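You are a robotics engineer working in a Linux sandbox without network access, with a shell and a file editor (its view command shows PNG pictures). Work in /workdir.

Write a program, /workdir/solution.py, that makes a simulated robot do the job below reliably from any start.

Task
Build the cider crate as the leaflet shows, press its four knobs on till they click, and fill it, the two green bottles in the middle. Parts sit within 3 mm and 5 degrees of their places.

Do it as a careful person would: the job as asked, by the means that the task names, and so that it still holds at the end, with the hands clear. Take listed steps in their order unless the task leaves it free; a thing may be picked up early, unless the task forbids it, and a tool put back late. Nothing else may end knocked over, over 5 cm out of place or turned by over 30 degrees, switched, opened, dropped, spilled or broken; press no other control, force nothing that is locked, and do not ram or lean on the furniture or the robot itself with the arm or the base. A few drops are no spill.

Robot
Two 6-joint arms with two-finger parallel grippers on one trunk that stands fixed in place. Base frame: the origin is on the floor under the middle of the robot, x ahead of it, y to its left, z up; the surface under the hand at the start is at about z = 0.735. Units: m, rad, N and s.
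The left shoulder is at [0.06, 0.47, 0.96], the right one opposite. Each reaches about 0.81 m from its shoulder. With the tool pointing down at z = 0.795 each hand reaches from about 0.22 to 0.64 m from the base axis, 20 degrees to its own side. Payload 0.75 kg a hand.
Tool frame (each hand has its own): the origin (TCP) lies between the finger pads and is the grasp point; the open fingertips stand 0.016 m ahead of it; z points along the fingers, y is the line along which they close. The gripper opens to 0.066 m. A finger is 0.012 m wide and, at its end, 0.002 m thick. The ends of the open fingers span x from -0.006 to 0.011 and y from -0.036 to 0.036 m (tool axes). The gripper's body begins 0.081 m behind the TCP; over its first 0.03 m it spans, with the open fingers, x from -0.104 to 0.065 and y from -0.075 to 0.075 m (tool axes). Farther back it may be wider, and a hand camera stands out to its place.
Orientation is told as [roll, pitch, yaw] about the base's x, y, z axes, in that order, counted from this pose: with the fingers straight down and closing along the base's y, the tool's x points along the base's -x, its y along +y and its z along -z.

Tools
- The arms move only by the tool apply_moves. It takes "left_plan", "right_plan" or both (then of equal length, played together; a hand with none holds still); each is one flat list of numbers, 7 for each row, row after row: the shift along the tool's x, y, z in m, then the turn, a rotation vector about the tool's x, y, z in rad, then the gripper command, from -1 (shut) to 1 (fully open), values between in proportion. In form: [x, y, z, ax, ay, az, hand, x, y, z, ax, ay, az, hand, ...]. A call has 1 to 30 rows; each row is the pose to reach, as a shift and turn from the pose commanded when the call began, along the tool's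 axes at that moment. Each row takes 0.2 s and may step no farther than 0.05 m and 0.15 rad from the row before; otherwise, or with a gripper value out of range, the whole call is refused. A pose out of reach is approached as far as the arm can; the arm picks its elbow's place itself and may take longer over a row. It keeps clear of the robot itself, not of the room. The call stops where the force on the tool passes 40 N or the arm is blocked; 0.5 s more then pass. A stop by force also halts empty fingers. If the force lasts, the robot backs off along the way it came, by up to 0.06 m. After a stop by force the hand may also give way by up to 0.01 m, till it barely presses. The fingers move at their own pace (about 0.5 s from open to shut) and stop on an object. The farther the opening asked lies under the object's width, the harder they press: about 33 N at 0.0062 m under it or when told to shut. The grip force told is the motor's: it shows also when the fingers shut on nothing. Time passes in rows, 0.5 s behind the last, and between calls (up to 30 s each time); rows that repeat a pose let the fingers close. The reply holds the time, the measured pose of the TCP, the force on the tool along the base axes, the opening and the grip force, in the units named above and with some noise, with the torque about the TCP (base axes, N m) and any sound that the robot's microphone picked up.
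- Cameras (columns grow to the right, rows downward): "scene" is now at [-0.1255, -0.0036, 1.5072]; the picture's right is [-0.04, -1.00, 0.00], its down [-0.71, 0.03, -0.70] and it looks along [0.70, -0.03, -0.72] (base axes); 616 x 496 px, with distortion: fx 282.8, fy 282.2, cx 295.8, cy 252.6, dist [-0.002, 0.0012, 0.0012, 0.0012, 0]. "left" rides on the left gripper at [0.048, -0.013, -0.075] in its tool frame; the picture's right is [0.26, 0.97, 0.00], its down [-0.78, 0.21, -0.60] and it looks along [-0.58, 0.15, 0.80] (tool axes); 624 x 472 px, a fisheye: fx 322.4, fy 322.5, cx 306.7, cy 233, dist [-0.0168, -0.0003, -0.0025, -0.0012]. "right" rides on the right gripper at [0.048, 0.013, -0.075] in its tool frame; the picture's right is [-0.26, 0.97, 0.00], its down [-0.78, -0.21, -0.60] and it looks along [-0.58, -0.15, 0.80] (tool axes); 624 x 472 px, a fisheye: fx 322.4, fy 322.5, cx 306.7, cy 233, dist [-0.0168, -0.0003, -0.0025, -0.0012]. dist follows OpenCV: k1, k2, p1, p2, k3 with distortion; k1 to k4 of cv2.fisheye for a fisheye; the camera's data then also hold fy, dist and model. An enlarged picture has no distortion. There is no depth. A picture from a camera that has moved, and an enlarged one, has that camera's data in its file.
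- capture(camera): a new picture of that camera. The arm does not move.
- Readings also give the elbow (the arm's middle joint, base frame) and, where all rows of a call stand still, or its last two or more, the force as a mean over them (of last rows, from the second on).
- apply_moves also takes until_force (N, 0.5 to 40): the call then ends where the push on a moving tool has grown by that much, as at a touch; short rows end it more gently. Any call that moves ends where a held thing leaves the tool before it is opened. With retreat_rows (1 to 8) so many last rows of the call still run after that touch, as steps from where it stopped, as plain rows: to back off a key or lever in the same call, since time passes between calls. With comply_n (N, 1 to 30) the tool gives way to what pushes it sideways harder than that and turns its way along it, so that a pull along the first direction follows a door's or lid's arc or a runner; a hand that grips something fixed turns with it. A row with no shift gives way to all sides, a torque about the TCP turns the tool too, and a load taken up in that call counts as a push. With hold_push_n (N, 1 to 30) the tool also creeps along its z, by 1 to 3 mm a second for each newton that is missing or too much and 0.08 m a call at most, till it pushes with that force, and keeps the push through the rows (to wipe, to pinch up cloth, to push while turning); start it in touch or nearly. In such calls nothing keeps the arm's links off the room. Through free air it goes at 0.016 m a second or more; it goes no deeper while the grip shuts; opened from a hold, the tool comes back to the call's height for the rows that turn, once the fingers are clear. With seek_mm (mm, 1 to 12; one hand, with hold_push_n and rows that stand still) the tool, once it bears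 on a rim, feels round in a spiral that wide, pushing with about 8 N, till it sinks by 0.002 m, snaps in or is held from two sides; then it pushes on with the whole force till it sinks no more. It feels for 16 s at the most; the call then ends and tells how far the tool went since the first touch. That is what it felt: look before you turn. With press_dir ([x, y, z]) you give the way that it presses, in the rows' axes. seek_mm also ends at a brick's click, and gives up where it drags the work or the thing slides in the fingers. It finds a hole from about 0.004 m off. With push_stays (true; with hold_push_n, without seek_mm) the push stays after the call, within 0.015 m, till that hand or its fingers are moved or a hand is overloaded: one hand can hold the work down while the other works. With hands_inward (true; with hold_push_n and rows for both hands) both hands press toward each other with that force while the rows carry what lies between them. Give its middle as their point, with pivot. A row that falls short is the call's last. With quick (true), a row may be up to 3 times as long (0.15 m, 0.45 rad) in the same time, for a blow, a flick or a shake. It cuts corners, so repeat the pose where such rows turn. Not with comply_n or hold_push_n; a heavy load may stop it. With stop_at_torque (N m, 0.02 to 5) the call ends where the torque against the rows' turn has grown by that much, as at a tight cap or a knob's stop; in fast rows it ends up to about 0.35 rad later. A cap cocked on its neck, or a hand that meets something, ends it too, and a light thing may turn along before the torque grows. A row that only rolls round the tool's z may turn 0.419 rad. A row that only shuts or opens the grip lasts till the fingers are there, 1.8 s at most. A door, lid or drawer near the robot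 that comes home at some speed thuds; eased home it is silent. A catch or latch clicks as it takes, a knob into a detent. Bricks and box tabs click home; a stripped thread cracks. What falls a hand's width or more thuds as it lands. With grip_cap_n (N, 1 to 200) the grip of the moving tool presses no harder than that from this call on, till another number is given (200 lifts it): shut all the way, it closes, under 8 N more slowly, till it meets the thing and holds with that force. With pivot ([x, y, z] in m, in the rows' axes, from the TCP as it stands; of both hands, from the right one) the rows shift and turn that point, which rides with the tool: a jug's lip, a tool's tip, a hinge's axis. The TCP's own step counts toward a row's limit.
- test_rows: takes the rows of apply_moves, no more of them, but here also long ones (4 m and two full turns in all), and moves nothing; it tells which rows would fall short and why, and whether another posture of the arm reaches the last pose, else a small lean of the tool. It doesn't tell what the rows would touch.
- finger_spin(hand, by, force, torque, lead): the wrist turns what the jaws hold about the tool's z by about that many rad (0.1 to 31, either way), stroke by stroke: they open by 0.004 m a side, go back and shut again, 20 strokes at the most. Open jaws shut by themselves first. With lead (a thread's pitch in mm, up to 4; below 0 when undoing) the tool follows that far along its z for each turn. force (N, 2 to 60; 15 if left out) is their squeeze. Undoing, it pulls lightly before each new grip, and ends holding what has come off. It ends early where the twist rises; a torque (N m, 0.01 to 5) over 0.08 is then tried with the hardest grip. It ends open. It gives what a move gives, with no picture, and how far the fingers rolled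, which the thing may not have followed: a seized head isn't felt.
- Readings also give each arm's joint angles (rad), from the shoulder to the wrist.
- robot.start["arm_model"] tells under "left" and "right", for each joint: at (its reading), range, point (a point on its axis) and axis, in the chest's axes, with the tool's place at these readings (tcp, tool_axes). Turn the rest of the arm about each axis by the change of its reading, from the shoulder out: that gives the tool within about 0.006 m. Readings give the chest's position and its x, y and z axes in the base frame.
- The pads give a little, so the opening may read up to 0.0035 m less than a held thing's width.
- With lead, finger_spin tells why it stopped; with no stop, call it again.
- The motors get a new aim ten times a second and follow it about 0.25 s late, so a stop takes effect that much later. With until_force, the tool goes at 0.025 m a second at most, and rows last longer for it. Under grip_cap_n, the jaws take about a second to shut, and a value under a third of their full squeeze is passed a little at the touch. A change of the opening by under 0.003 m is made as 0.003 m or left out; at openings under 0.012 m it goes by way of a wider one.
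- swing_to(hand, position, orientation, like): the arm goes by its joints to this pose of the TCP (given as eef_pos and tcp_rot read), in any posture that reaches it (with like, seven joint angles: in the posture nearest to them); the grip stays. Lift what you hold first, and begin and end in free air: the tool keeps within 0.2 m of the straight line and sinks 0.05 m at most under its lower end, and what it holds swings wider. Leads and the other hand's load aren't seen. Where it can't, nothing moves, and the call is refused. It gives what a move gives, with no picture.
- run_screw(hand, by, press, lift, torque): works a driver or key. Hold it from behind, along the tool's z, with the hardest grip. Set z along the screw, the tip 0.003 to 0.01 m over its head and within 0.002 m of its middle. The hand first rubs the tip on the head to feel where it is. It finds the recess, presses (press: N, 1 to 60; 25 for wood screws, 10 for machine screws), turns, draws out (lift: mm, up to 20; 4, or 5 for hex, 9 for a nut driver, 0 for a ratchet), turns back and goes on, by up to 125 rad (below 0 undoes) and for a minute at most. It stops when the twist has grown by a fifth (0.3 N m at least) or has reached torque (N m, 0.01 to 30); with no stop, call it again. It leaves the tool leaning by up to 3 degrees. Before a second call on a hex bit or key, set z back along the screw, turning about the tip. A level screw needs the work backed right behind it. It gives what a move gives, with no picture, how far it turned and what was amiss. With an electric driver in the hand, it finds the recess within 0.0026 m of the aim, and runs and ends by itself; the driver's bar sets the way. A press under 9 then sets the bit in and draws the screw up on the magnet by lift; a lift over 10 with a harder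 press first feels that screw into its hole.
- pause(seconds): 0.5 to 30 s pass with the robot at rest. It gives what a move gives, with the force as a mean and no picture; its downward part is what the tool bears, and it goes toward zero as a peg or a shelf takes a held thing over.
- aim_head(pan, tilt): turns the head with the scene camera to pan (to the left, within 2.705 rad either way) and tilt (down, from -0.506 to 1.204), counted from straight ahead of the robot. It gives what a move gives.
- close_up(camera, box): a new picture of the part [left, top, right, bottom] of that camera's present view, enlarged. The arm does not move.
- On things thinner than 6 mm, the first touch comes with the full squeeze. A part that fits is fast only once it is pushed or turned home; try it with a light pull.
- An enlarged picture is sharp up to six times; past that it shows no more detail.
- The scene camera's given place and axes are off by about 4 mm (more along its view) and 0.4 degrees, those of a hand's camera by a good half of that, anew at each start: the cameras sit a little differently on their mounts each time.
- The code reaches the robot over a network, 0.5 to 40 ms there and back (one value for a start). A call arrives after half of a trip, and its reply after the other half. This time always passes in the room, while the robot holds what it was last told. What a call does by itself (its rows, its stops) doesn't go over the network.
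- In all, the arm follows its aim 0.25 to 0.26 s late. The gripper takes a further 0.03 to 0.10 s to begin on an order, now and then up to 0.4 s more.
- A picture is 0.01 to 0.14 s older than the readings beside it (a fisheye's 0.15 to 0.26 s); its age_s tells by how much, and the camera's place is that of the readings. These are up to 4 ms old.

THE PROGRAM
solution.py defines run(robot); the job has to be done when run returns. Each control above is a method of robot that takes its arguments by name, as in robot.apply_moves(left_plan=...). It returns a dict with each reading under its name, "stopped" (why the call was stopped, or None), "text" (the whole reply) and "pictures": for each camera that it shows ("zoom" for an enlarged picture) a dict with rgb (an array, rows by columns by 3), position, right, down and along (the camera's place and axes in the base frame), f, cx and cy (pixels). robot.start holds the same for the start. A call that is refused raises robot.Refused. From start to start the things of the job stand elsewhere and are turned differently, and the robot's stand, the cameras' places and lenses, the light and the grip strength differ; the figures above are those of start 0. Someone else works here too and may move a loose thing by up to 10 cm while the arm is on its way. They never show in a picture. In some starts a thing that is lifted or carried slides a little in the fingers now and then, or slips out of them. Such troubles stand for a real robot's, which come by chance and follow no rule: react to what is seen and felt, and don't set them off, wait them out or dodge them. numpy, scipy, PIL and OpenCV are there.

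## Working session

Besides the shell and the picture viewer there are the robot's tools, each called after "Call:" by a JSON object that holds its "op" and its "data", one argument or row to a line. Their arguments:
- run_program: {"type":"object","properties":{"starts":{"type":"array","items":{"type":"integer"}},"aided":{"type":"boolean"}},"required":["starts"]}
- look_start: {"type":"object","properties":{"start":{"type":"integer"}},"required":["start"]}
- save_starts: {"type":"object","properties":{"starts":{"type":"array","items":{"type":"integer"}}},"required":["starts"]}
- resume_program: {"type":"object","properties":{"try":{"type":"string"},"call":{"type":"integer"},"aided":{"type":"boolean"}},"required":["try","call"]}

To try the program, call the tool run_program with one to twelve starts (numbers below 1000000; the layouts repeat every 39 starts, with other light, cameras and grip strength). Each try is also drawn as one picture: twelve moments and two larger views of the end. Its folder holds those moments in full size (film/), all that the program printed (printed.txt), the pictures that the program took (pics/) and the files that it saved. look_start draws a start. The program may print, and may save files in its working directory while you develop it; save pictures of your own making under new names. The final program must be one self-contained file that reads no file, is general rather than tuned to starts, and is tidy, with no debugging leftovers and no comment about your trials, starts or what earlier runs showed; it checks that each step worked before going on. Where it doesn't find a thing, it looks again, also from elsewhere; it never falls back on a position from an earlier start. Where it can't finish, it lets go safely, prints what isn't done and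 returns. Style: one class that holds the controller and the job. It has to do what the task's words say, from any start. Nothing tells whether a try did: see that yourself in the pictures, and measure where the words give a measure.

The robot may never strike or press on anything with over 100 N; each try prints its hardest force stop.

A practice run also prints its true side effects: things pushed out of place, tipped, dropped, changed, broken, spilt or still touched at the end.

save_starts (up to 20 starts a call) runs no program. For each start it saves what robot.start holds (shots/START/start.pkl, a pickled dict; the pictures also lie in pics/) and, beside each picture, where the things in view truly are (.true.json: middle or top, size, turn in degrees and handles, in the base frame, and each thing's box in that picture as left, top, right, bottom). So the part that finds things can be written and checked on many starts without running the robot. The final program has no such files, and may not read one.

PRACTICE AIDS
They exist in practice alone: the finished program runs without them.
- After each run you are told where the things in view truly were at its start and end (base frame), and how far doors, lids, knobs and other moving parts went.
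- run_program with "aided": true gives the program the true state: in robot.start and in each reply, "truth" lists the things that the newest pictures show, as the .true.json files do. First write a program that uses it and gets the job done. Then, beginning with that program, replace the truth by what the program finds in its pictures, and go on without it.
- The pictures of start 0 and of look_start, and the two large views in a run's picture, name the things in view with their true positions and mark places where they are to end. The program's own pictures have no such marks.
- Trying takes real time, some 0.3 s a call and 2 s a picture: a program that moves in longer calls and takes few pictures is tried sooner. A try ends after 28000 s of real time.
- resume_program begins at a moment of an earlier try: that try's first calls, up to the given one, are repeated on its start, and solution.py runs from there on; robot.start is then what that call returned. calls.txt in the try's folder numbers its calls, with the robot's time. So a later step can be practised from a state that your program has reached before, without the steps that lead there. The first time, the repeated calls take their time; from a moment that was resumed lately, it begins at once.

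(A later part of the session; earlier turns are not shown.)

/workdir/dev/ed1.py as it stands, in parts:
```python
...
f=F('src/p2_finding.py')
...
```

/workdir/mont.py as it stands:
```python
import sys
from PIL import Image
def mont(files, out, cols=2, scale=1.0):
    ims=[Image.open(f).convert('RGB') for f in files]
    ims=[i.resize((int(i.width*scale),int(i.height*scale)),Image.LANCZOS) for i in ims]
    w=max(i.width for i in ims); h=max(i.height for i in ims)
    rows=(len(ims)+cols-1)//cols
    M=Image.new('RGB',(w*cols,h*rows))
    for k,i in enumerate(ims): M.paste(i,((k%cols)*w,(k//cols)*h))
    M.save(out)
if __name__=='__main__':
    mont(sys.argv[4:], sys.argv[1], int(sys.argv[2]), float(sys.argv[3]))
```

```bash
cd /workdir; cat > dev/end058.txt <<'E'
260:c 360 75 785 0;s 470 76 758 90;l 361 -2 812 -180;s 249 74 794 90;l 360 -2 776 0;s 469 76 794 -90;l 360 151 776 0;s 249 74 758 90;l 359 151 812 0;d 326 75 779 89;d 393 76 779 92;b 290 107 834;g 359 108 834;b 427 110 834;b 293 41 834;g 361 42 834
261:c 449 -647 785 91;s 451 -757 758 1;l 525 -645 812 91;s 446 -537 758 2;l 372 -649 812 91;s 452 -757 794 -179;l 525 -645 776 91;s 446 -536 794 -179;l 373 -649 776 92;d 450 -681 779 1;d 448 -613 779 2;b 416 -714 834;g 482 -646 834;b 484 -714 834;b 411 -580 834;g 414 -647 834
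262:c 337 -25 785 -89;s 337 -136 758 -180;l 412 -24 812 -89;s 338 -136 794 -179;l 260 -26 812 -89;s 336 85 758 0;l 413 -25 776 -89;s 336 85 794 1;l 260 -26 776 -89;d 337 8 779 1;d 337 -59 779 2;b 369 43 834;g 371 -26 834;b 302 41 834;b 304 -95 834;g 304 -26 834
263:c 364 24 785 -179;s 475 25 794 -89;l 362 100 812 1;s 254 22 794 -89;l 363 100 776 1;s 254 21 758 -89;l 365 -53 776 1;s 475 26 758 -89;l 365 -53 812 1;d 398 25 779 91;d 331 24 779 91;b 433 -9 834;g 364 57 834;b 295 57 834;b 297 -12 834;g 366 -11 834
264:c 365 97 785 -2;s 476 92 758 88;l 368 172 812 -2;s 255 101 758 88;l 362 20 776 -2;s 255 101 794 88;l 368 172 776 -2;s 475 93 794 88;l 362 20 812 178;d 400 95 779 91;d 331 97 779 88;b 299 133 834;g 368 129 834;b 437 128 834;b 296 64 834;g 365 63 834
265:c 336 -31 785 -91;s 333 -141 758 -1;l 413 -33 812 -91;s 333 -141 794 179;l 260 -30 812 89;s 339 80 794 -1;l 260 -30 776 89;s 339 79 758 179;l 413 -33 776 -91;d 335 -65 779 0;d 337 3 779 -3;b 373 37 834;g 302 -31 834;b 370 -99 834;b 303 -99 834;g 371 -32 834
266:c 363 28 785 -180;s 252 28 794 -90;l 363 105 776 0;s 473 29 758 -90;l 362 105 812 -180;s 473 29 794 -90;l 363 -48 812 0;s 252 28 758 90;l 364 -47 776 -180;d 396 29 779 89;d 329 28 779 90;b 431 -5 834;g 362 61 834;b 296 61 834;b 293 -6 834;g 363 -7 834
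267:c 366 100 785 -1;s 476 98 794 -91;l 367 176 812 179;s 255 102 794 -91;l 365 23 776 -1;s 256 101 758 -91;l 365 23 812 179;s 476 98 758 89;l 367 176 776 179;d 400 100 779 89;d 333 100 779 89;b 298 133 834;g 367 133 834;b 436 132 834;b 295 66 834;g 366 67 834
268:c 433 113 785 -90;s 432 2 794 0;l 356 113 812 -90;s 434 223 794 0;l 509 112 812 -90;s 432 2 758 0;l 509 112 776 -90;s 434 223 758 179;l 356 113 776 -90;d 432 79 779 1;d 433 146 779 0;b 399 180 834;g 466 112 834;b 466 181 834;b 399 44 834;g 398 112 834
269:c 412 113 785 -2;s 522 108 794 -93;l 408 36 812 -2;s 302 117 758 -93;l 415 189 812 -2;s 522 108 758 -92;l 415 189 776 -2;s 301 118 794 87;l 408 36 776 -2;d 378 114 779 87;d 445 111 779 87;b 478 75 834;g 413 146 834;b 481 142 834;b 340 82 834;g 410 77 834
270:c 370 62 785 0;s 259 62 794 -90;l 369 138 812 -180;s 480 62 794 90;l 370 138 776 180;s 480 62 758 90;l 369 -15 812 -180;s 259 62 758 -90;l 370 -14 776 -180;d 404 62 779 90;d 336 62 779 92;b 437 95 834;g 370 94 834;b 301 96 834;b 301 29 834;g 369 29 834
271:c 429 19 785 62;s 481 116 758 -28;l 361 55 776 -118;s 481 117 794 -28;l 362 55 812 -118;s 377 -78 794 -28;l 497 -16 812 -118;s 378 -78 758 152;l 496 -17 776 -118;d 414 -11 779 154;d 446 50 779 152;b 490 64 834;g 461 3 834;b 431 96 834;b 368 -25 834;g 400 35 834
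E
python dev/t28.py dev/end058.txt
python mont.py v/a.jpg 4 0.75 $(for d in runs/058_start*; do ls $d/pics/*_zoom.png | sort -V | tail -1; done)
```

```text
260 sites 15 | slats 1.1 mm 0.4 deg | dividers 1.2 mm 1.6 deg | bottles 2.0 mm | worst by rounded crate pose 2.8
261 sites 15 | slats 0.9 mm 0.6 deg | dividers 0.4 mm 0.6 deg | bottles 2.2 mm | worst by rounded crate pose 2.8
262 sites 15 | slats 0.9 mm 0.5 deg | dividers 1.0 mm 1.5 deg | bottles 1.6 mm | worst by rounded crate pose 2.2
263 sites 15 | slats 1.1 mm 0.0 deg | dividers 1.3 mm 0.0 deg | bottles 1.4 mm | worst by rounded crate pose 1.7
264 sites 15 | slats 1.0 mm 0.2 deg | dividers 1.0 mm 3.2 deg | bottles 2.6 mm | worst by rounded crate pose 2.9
265 sites 15 | slats 1.1 mm 0.4 deg | dividers 0.4 mm 1.6 deg | bottles 2.5 mm | worst by rounded crate pose 2.3
266 sites 15 | slats 1.0 mm 0.3 deg | dividers 0.9 mm 1.3 deg | bottles 2.0 mm | worst by rounded crate pose 2.0
267 sites 15 | slats 1.1 mm 0.1 deg | dividers 1.1 mm 0.1 deg | bottles 2.5 mm | worst by rounded crate pose 2.7
268 sites 15 | slats 0.8 mm 0.6 deg | dividers 0.7 mm 1.4 deg | bottles 1.5 mm | worst by rounded crate pose 1.4
269 sites 15 | slats 1.0 mm 0.5 deg | dividers 0.7 mm 0.5 deg | bottles 2.3 mm | worst by rounded crate pose 2.9
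270 sites 15 | slats 1.1 mm 0.0 deg | dividers 0.4 mm 2.0 deg | bottles 1.9 mm | worst by rounded crate pose 2.0
271 sites 15 | slats 1.0 mm 0.0 deg | dividers 1.2 mm 2.0 deg | bottles 1.9 mm | worst by rounded crate pose 2.0
```

View /workdir/v/a.jpg

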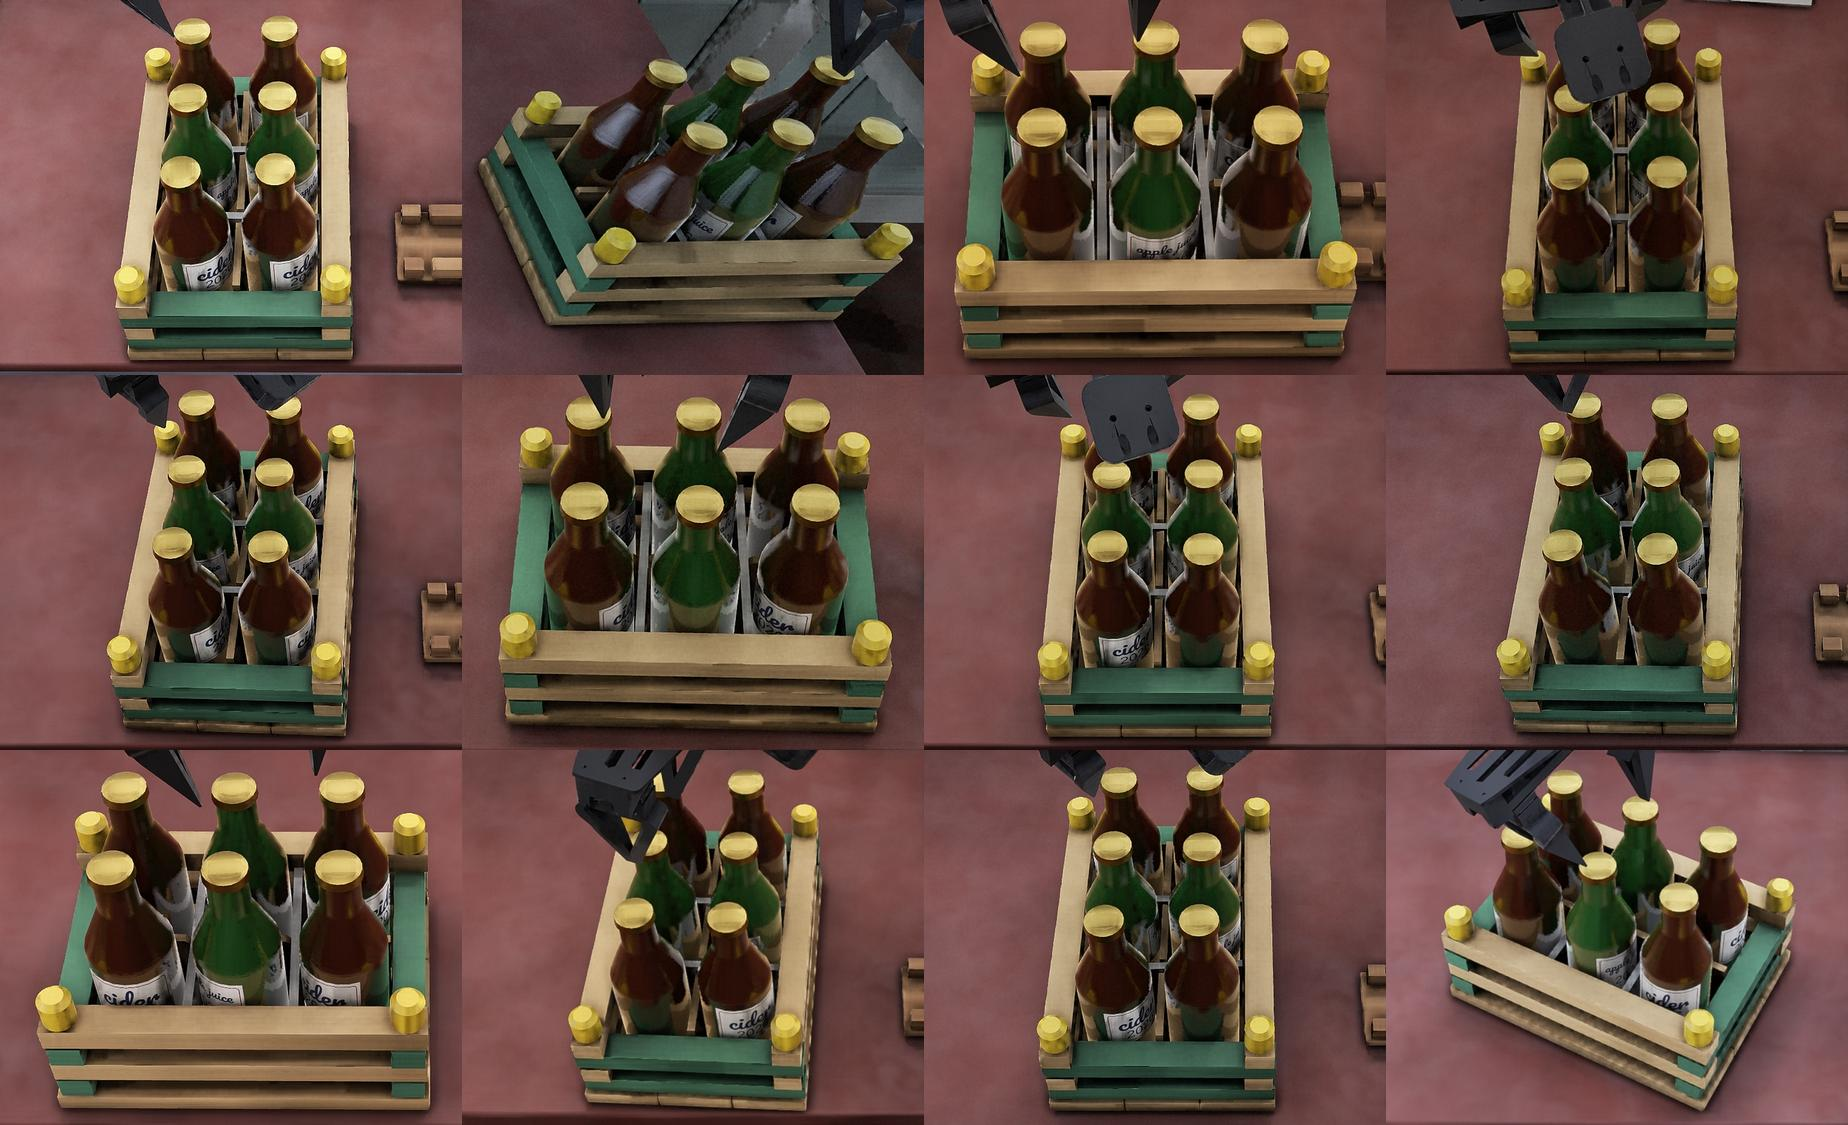

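```bash
cd /workdir; python - <<'E'
from PIL import Image
import glob
for n in (261,269,271):
    print(Image.open(f'runs/058_start{n}/film.png').size, sorted(glob.glob(f'runs/058_start{n}/pics/*_left.png')+glob.glob(f'runs/058_start{n}/pics/*_right.png'),key=lambda f:int(f.split('/')[-1].split('_')[0]))[-1])
E
python mont.py v/a.jpg 3 1.0 $(for n in 261 269 271; do ls runs/058_start$n/film/11_*; done) $(for n in 261 269 271; do ls runs/058_start$n/pics/*_left.png runs/058_start$n/pics/*_right.png | sort -V | tail -1; done)
```

```text
(1280, 1000) runs/058_start261/pics/932_right.png
(1280, 1000) runs/058_start269/pics/1018_left.png
(1280, 1000) runs/058_start271/pics/1017_left.png
```

View /workdir/v/a.jpg

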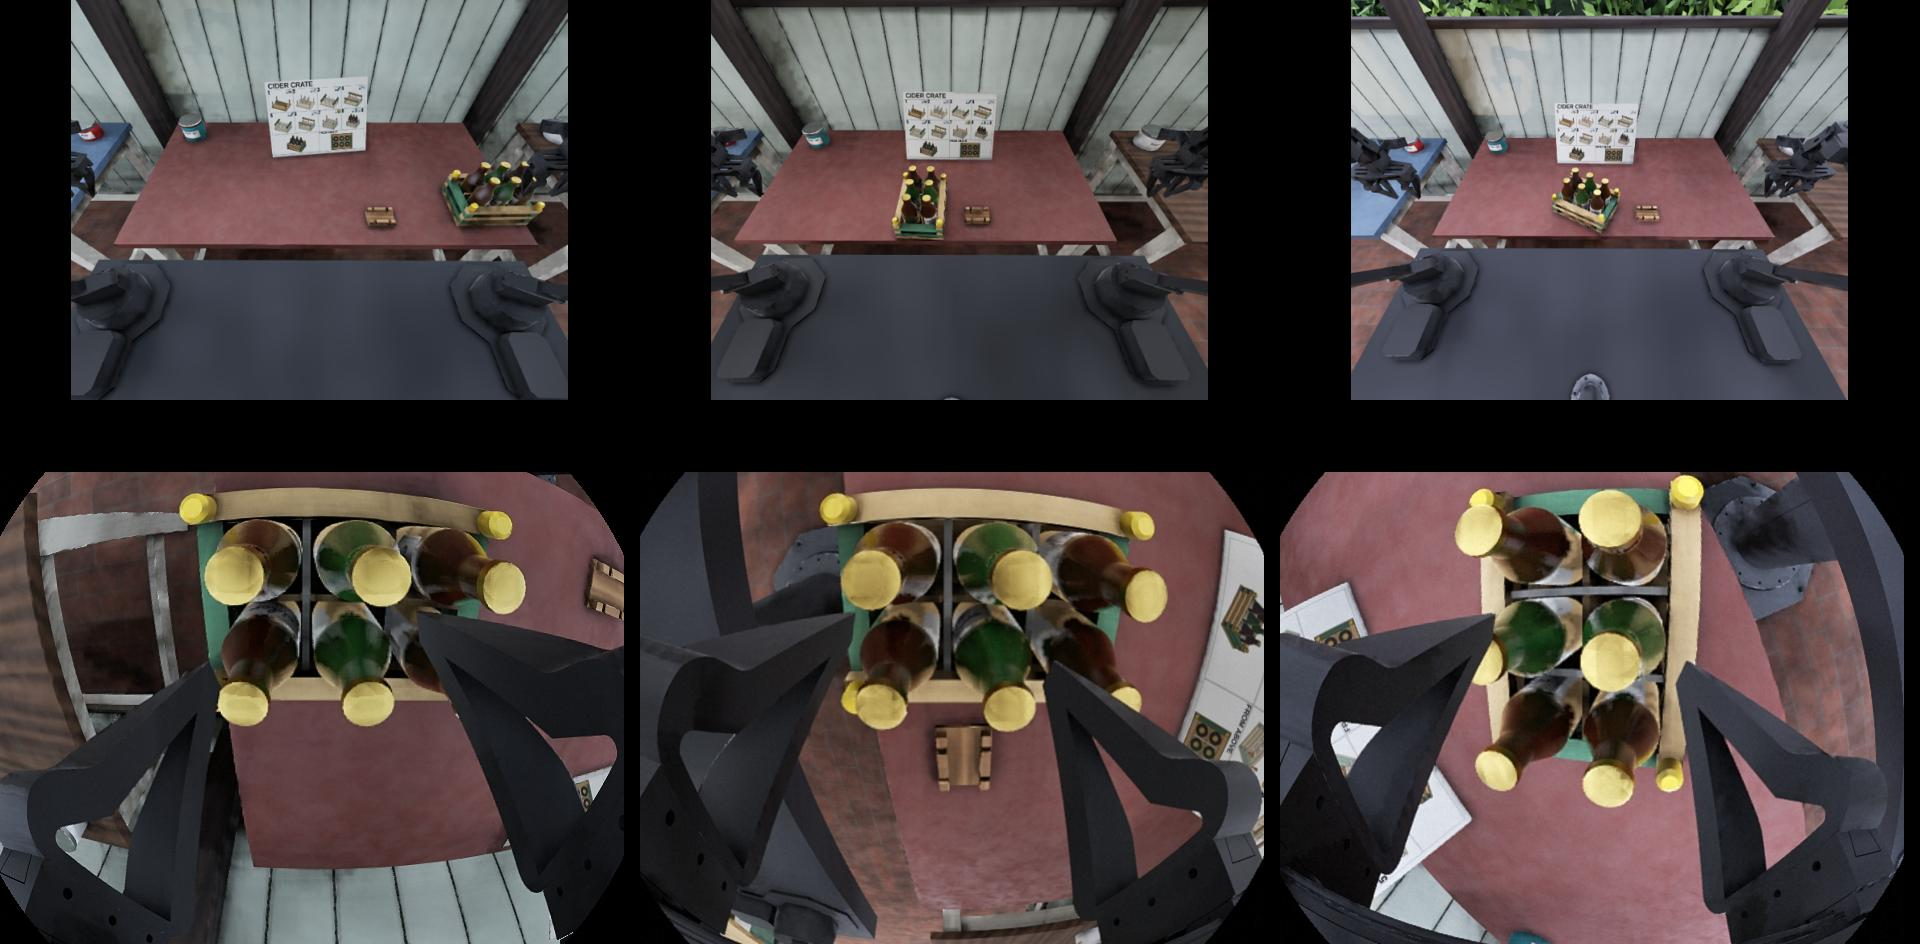

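```bash
cd /workdir; python mont.py v/a.jpg 3 0.9 $(for n in 261 269 271; do ls runs/058_start$n/pics/*_zoom.png | sort -V | tail -14 | head -1; done) $(for n in 261 269 271; do ls runs/058_start$n/pics/*_zoom.png | sort -V | tail -9 | head -1; done)
cmp solution.py runs/058_start271/solution.py && echo "solution.py is the file that ran"; grep -n "^import\|^from\|^class \|^def run\|print(" solution.py; grep -n -i -E "truth|open\(|pickle|debug|todo|start [0-9]|run [0-9]|trial|/workdir" solution.py
```

```text
solution.py is the file that ran
7:from contextlib import suppress
8:from copy import copy, deepcopy
9:from functools import lru_cache
10:from itertools import product
11:from types import SimpleNamespace as Record
13:import cv2
14:import numpy as np
15:from scipy.optimize import linear_sum_assignment
16:from scipy.spatial.transform import Rotation
1098:def footprint(form, frames, half=None):
1113:    mine = footprint(thing.shape, frames), footprint(thing.shape, frames, KIT[thing.kind].room)
1114:    theirs = footprint(other.shape, other.pose), footprint(other.shape, other.pose, KIT[other.kind].room)
1146:class CrateBuilder:
2195:                    print("Looking anew:", trouble)
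2229:            print("The crate is built, its knobs have clicked and it is filled.")
2237:        print(f"Stopped: {trouble}. Knobs not pressed home: {len(self.unpressed())}. Not in place:",
2241:def run(robot):
```

View /workdir/v/a.jpg

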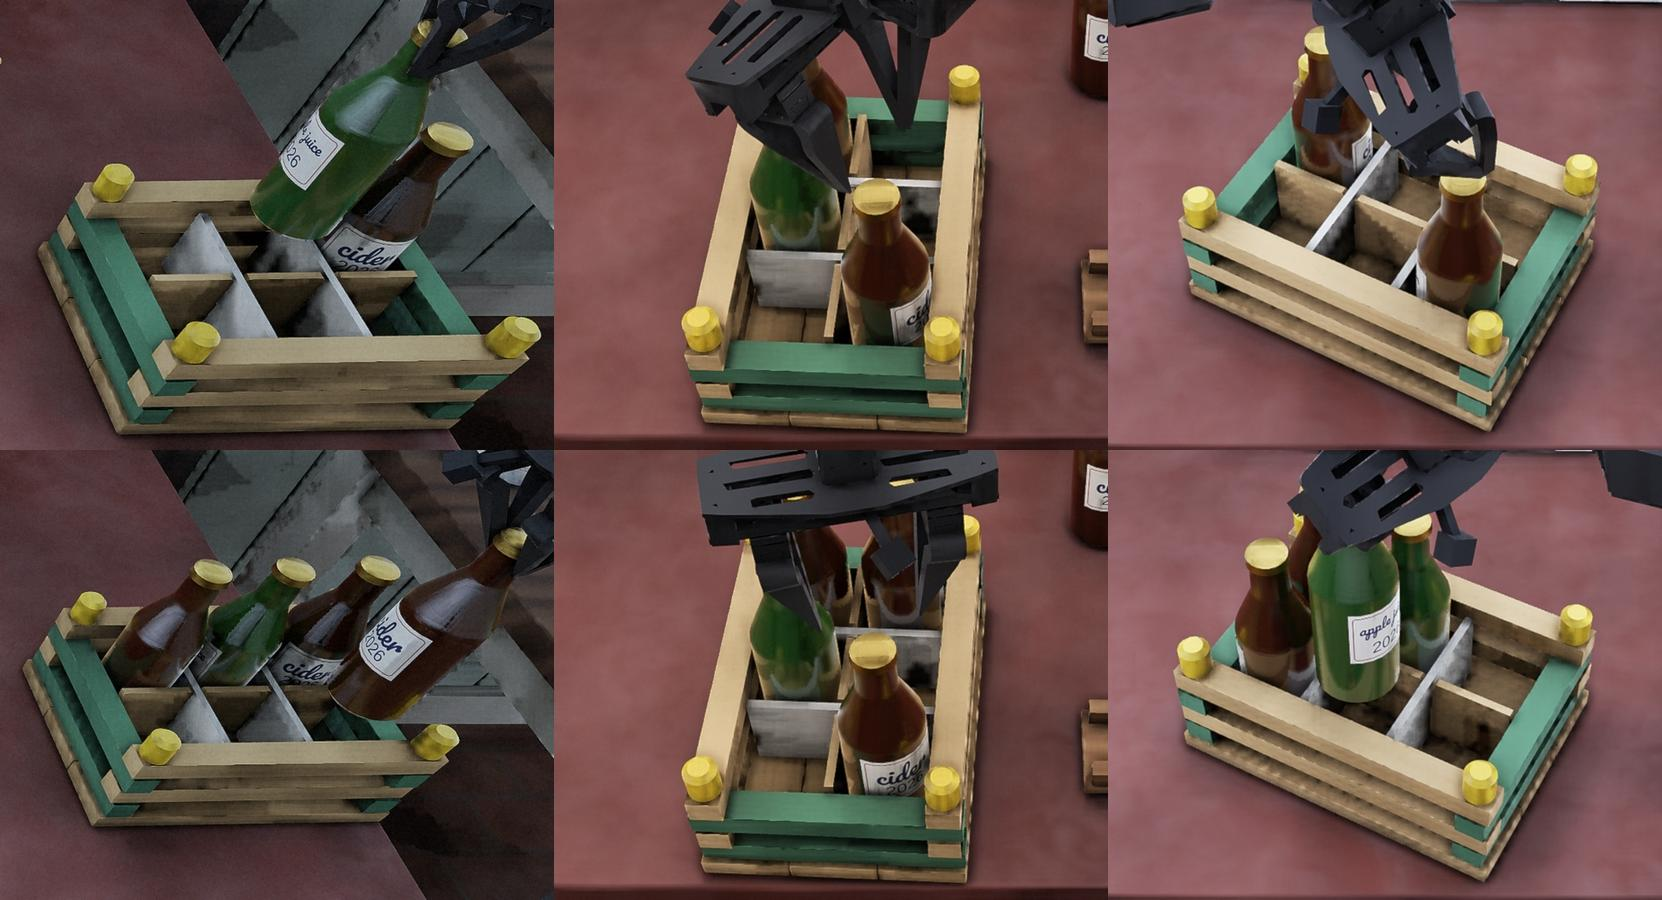

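```bash
cd /workdir; python mont.py v/a.jpg 3 0.8 $(ls runs/058_start261/pics/*_zoom.png | sort -V | tail -20 | head -6)
```

```text
(no output)
```

View /workdir/v/a.jpg

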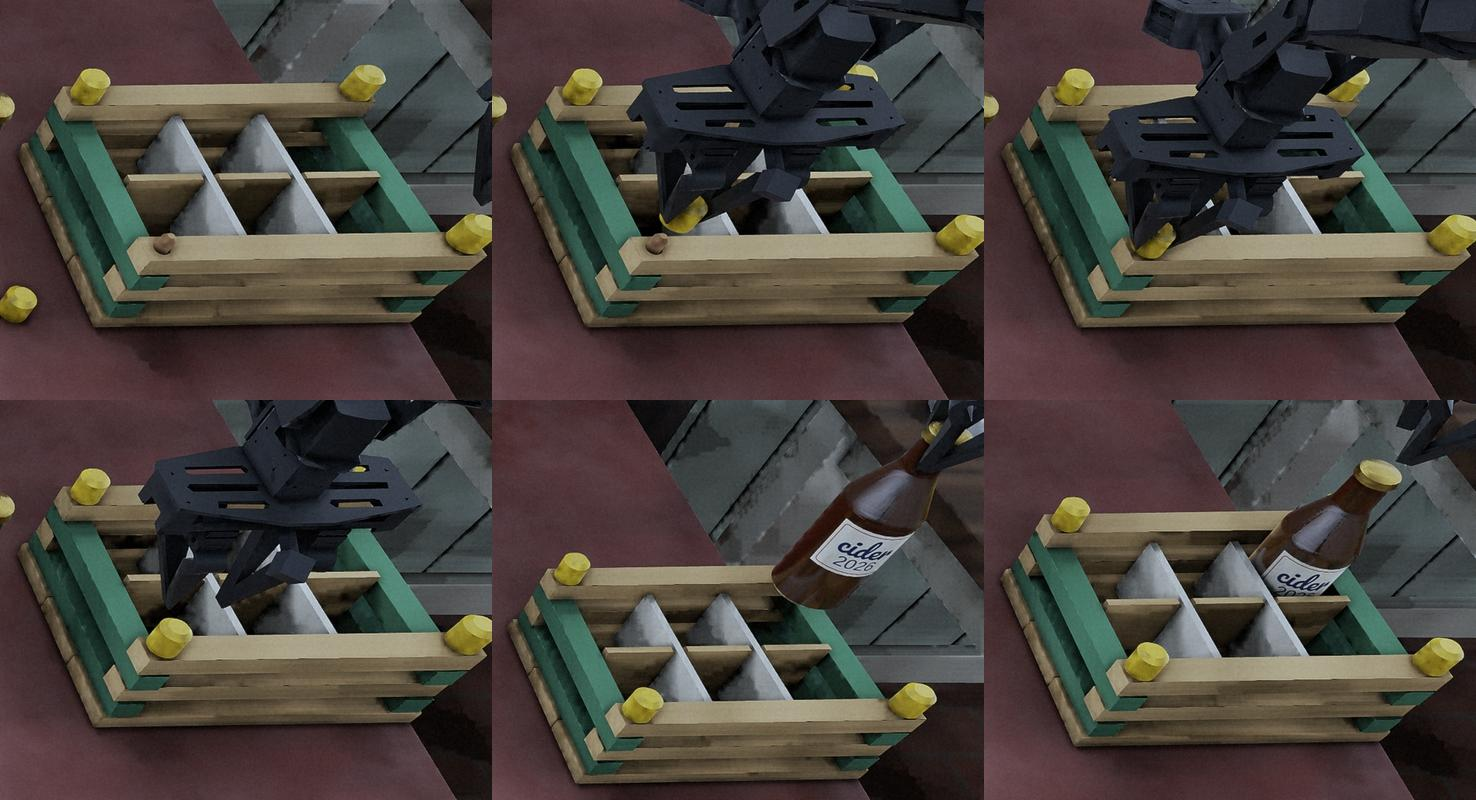

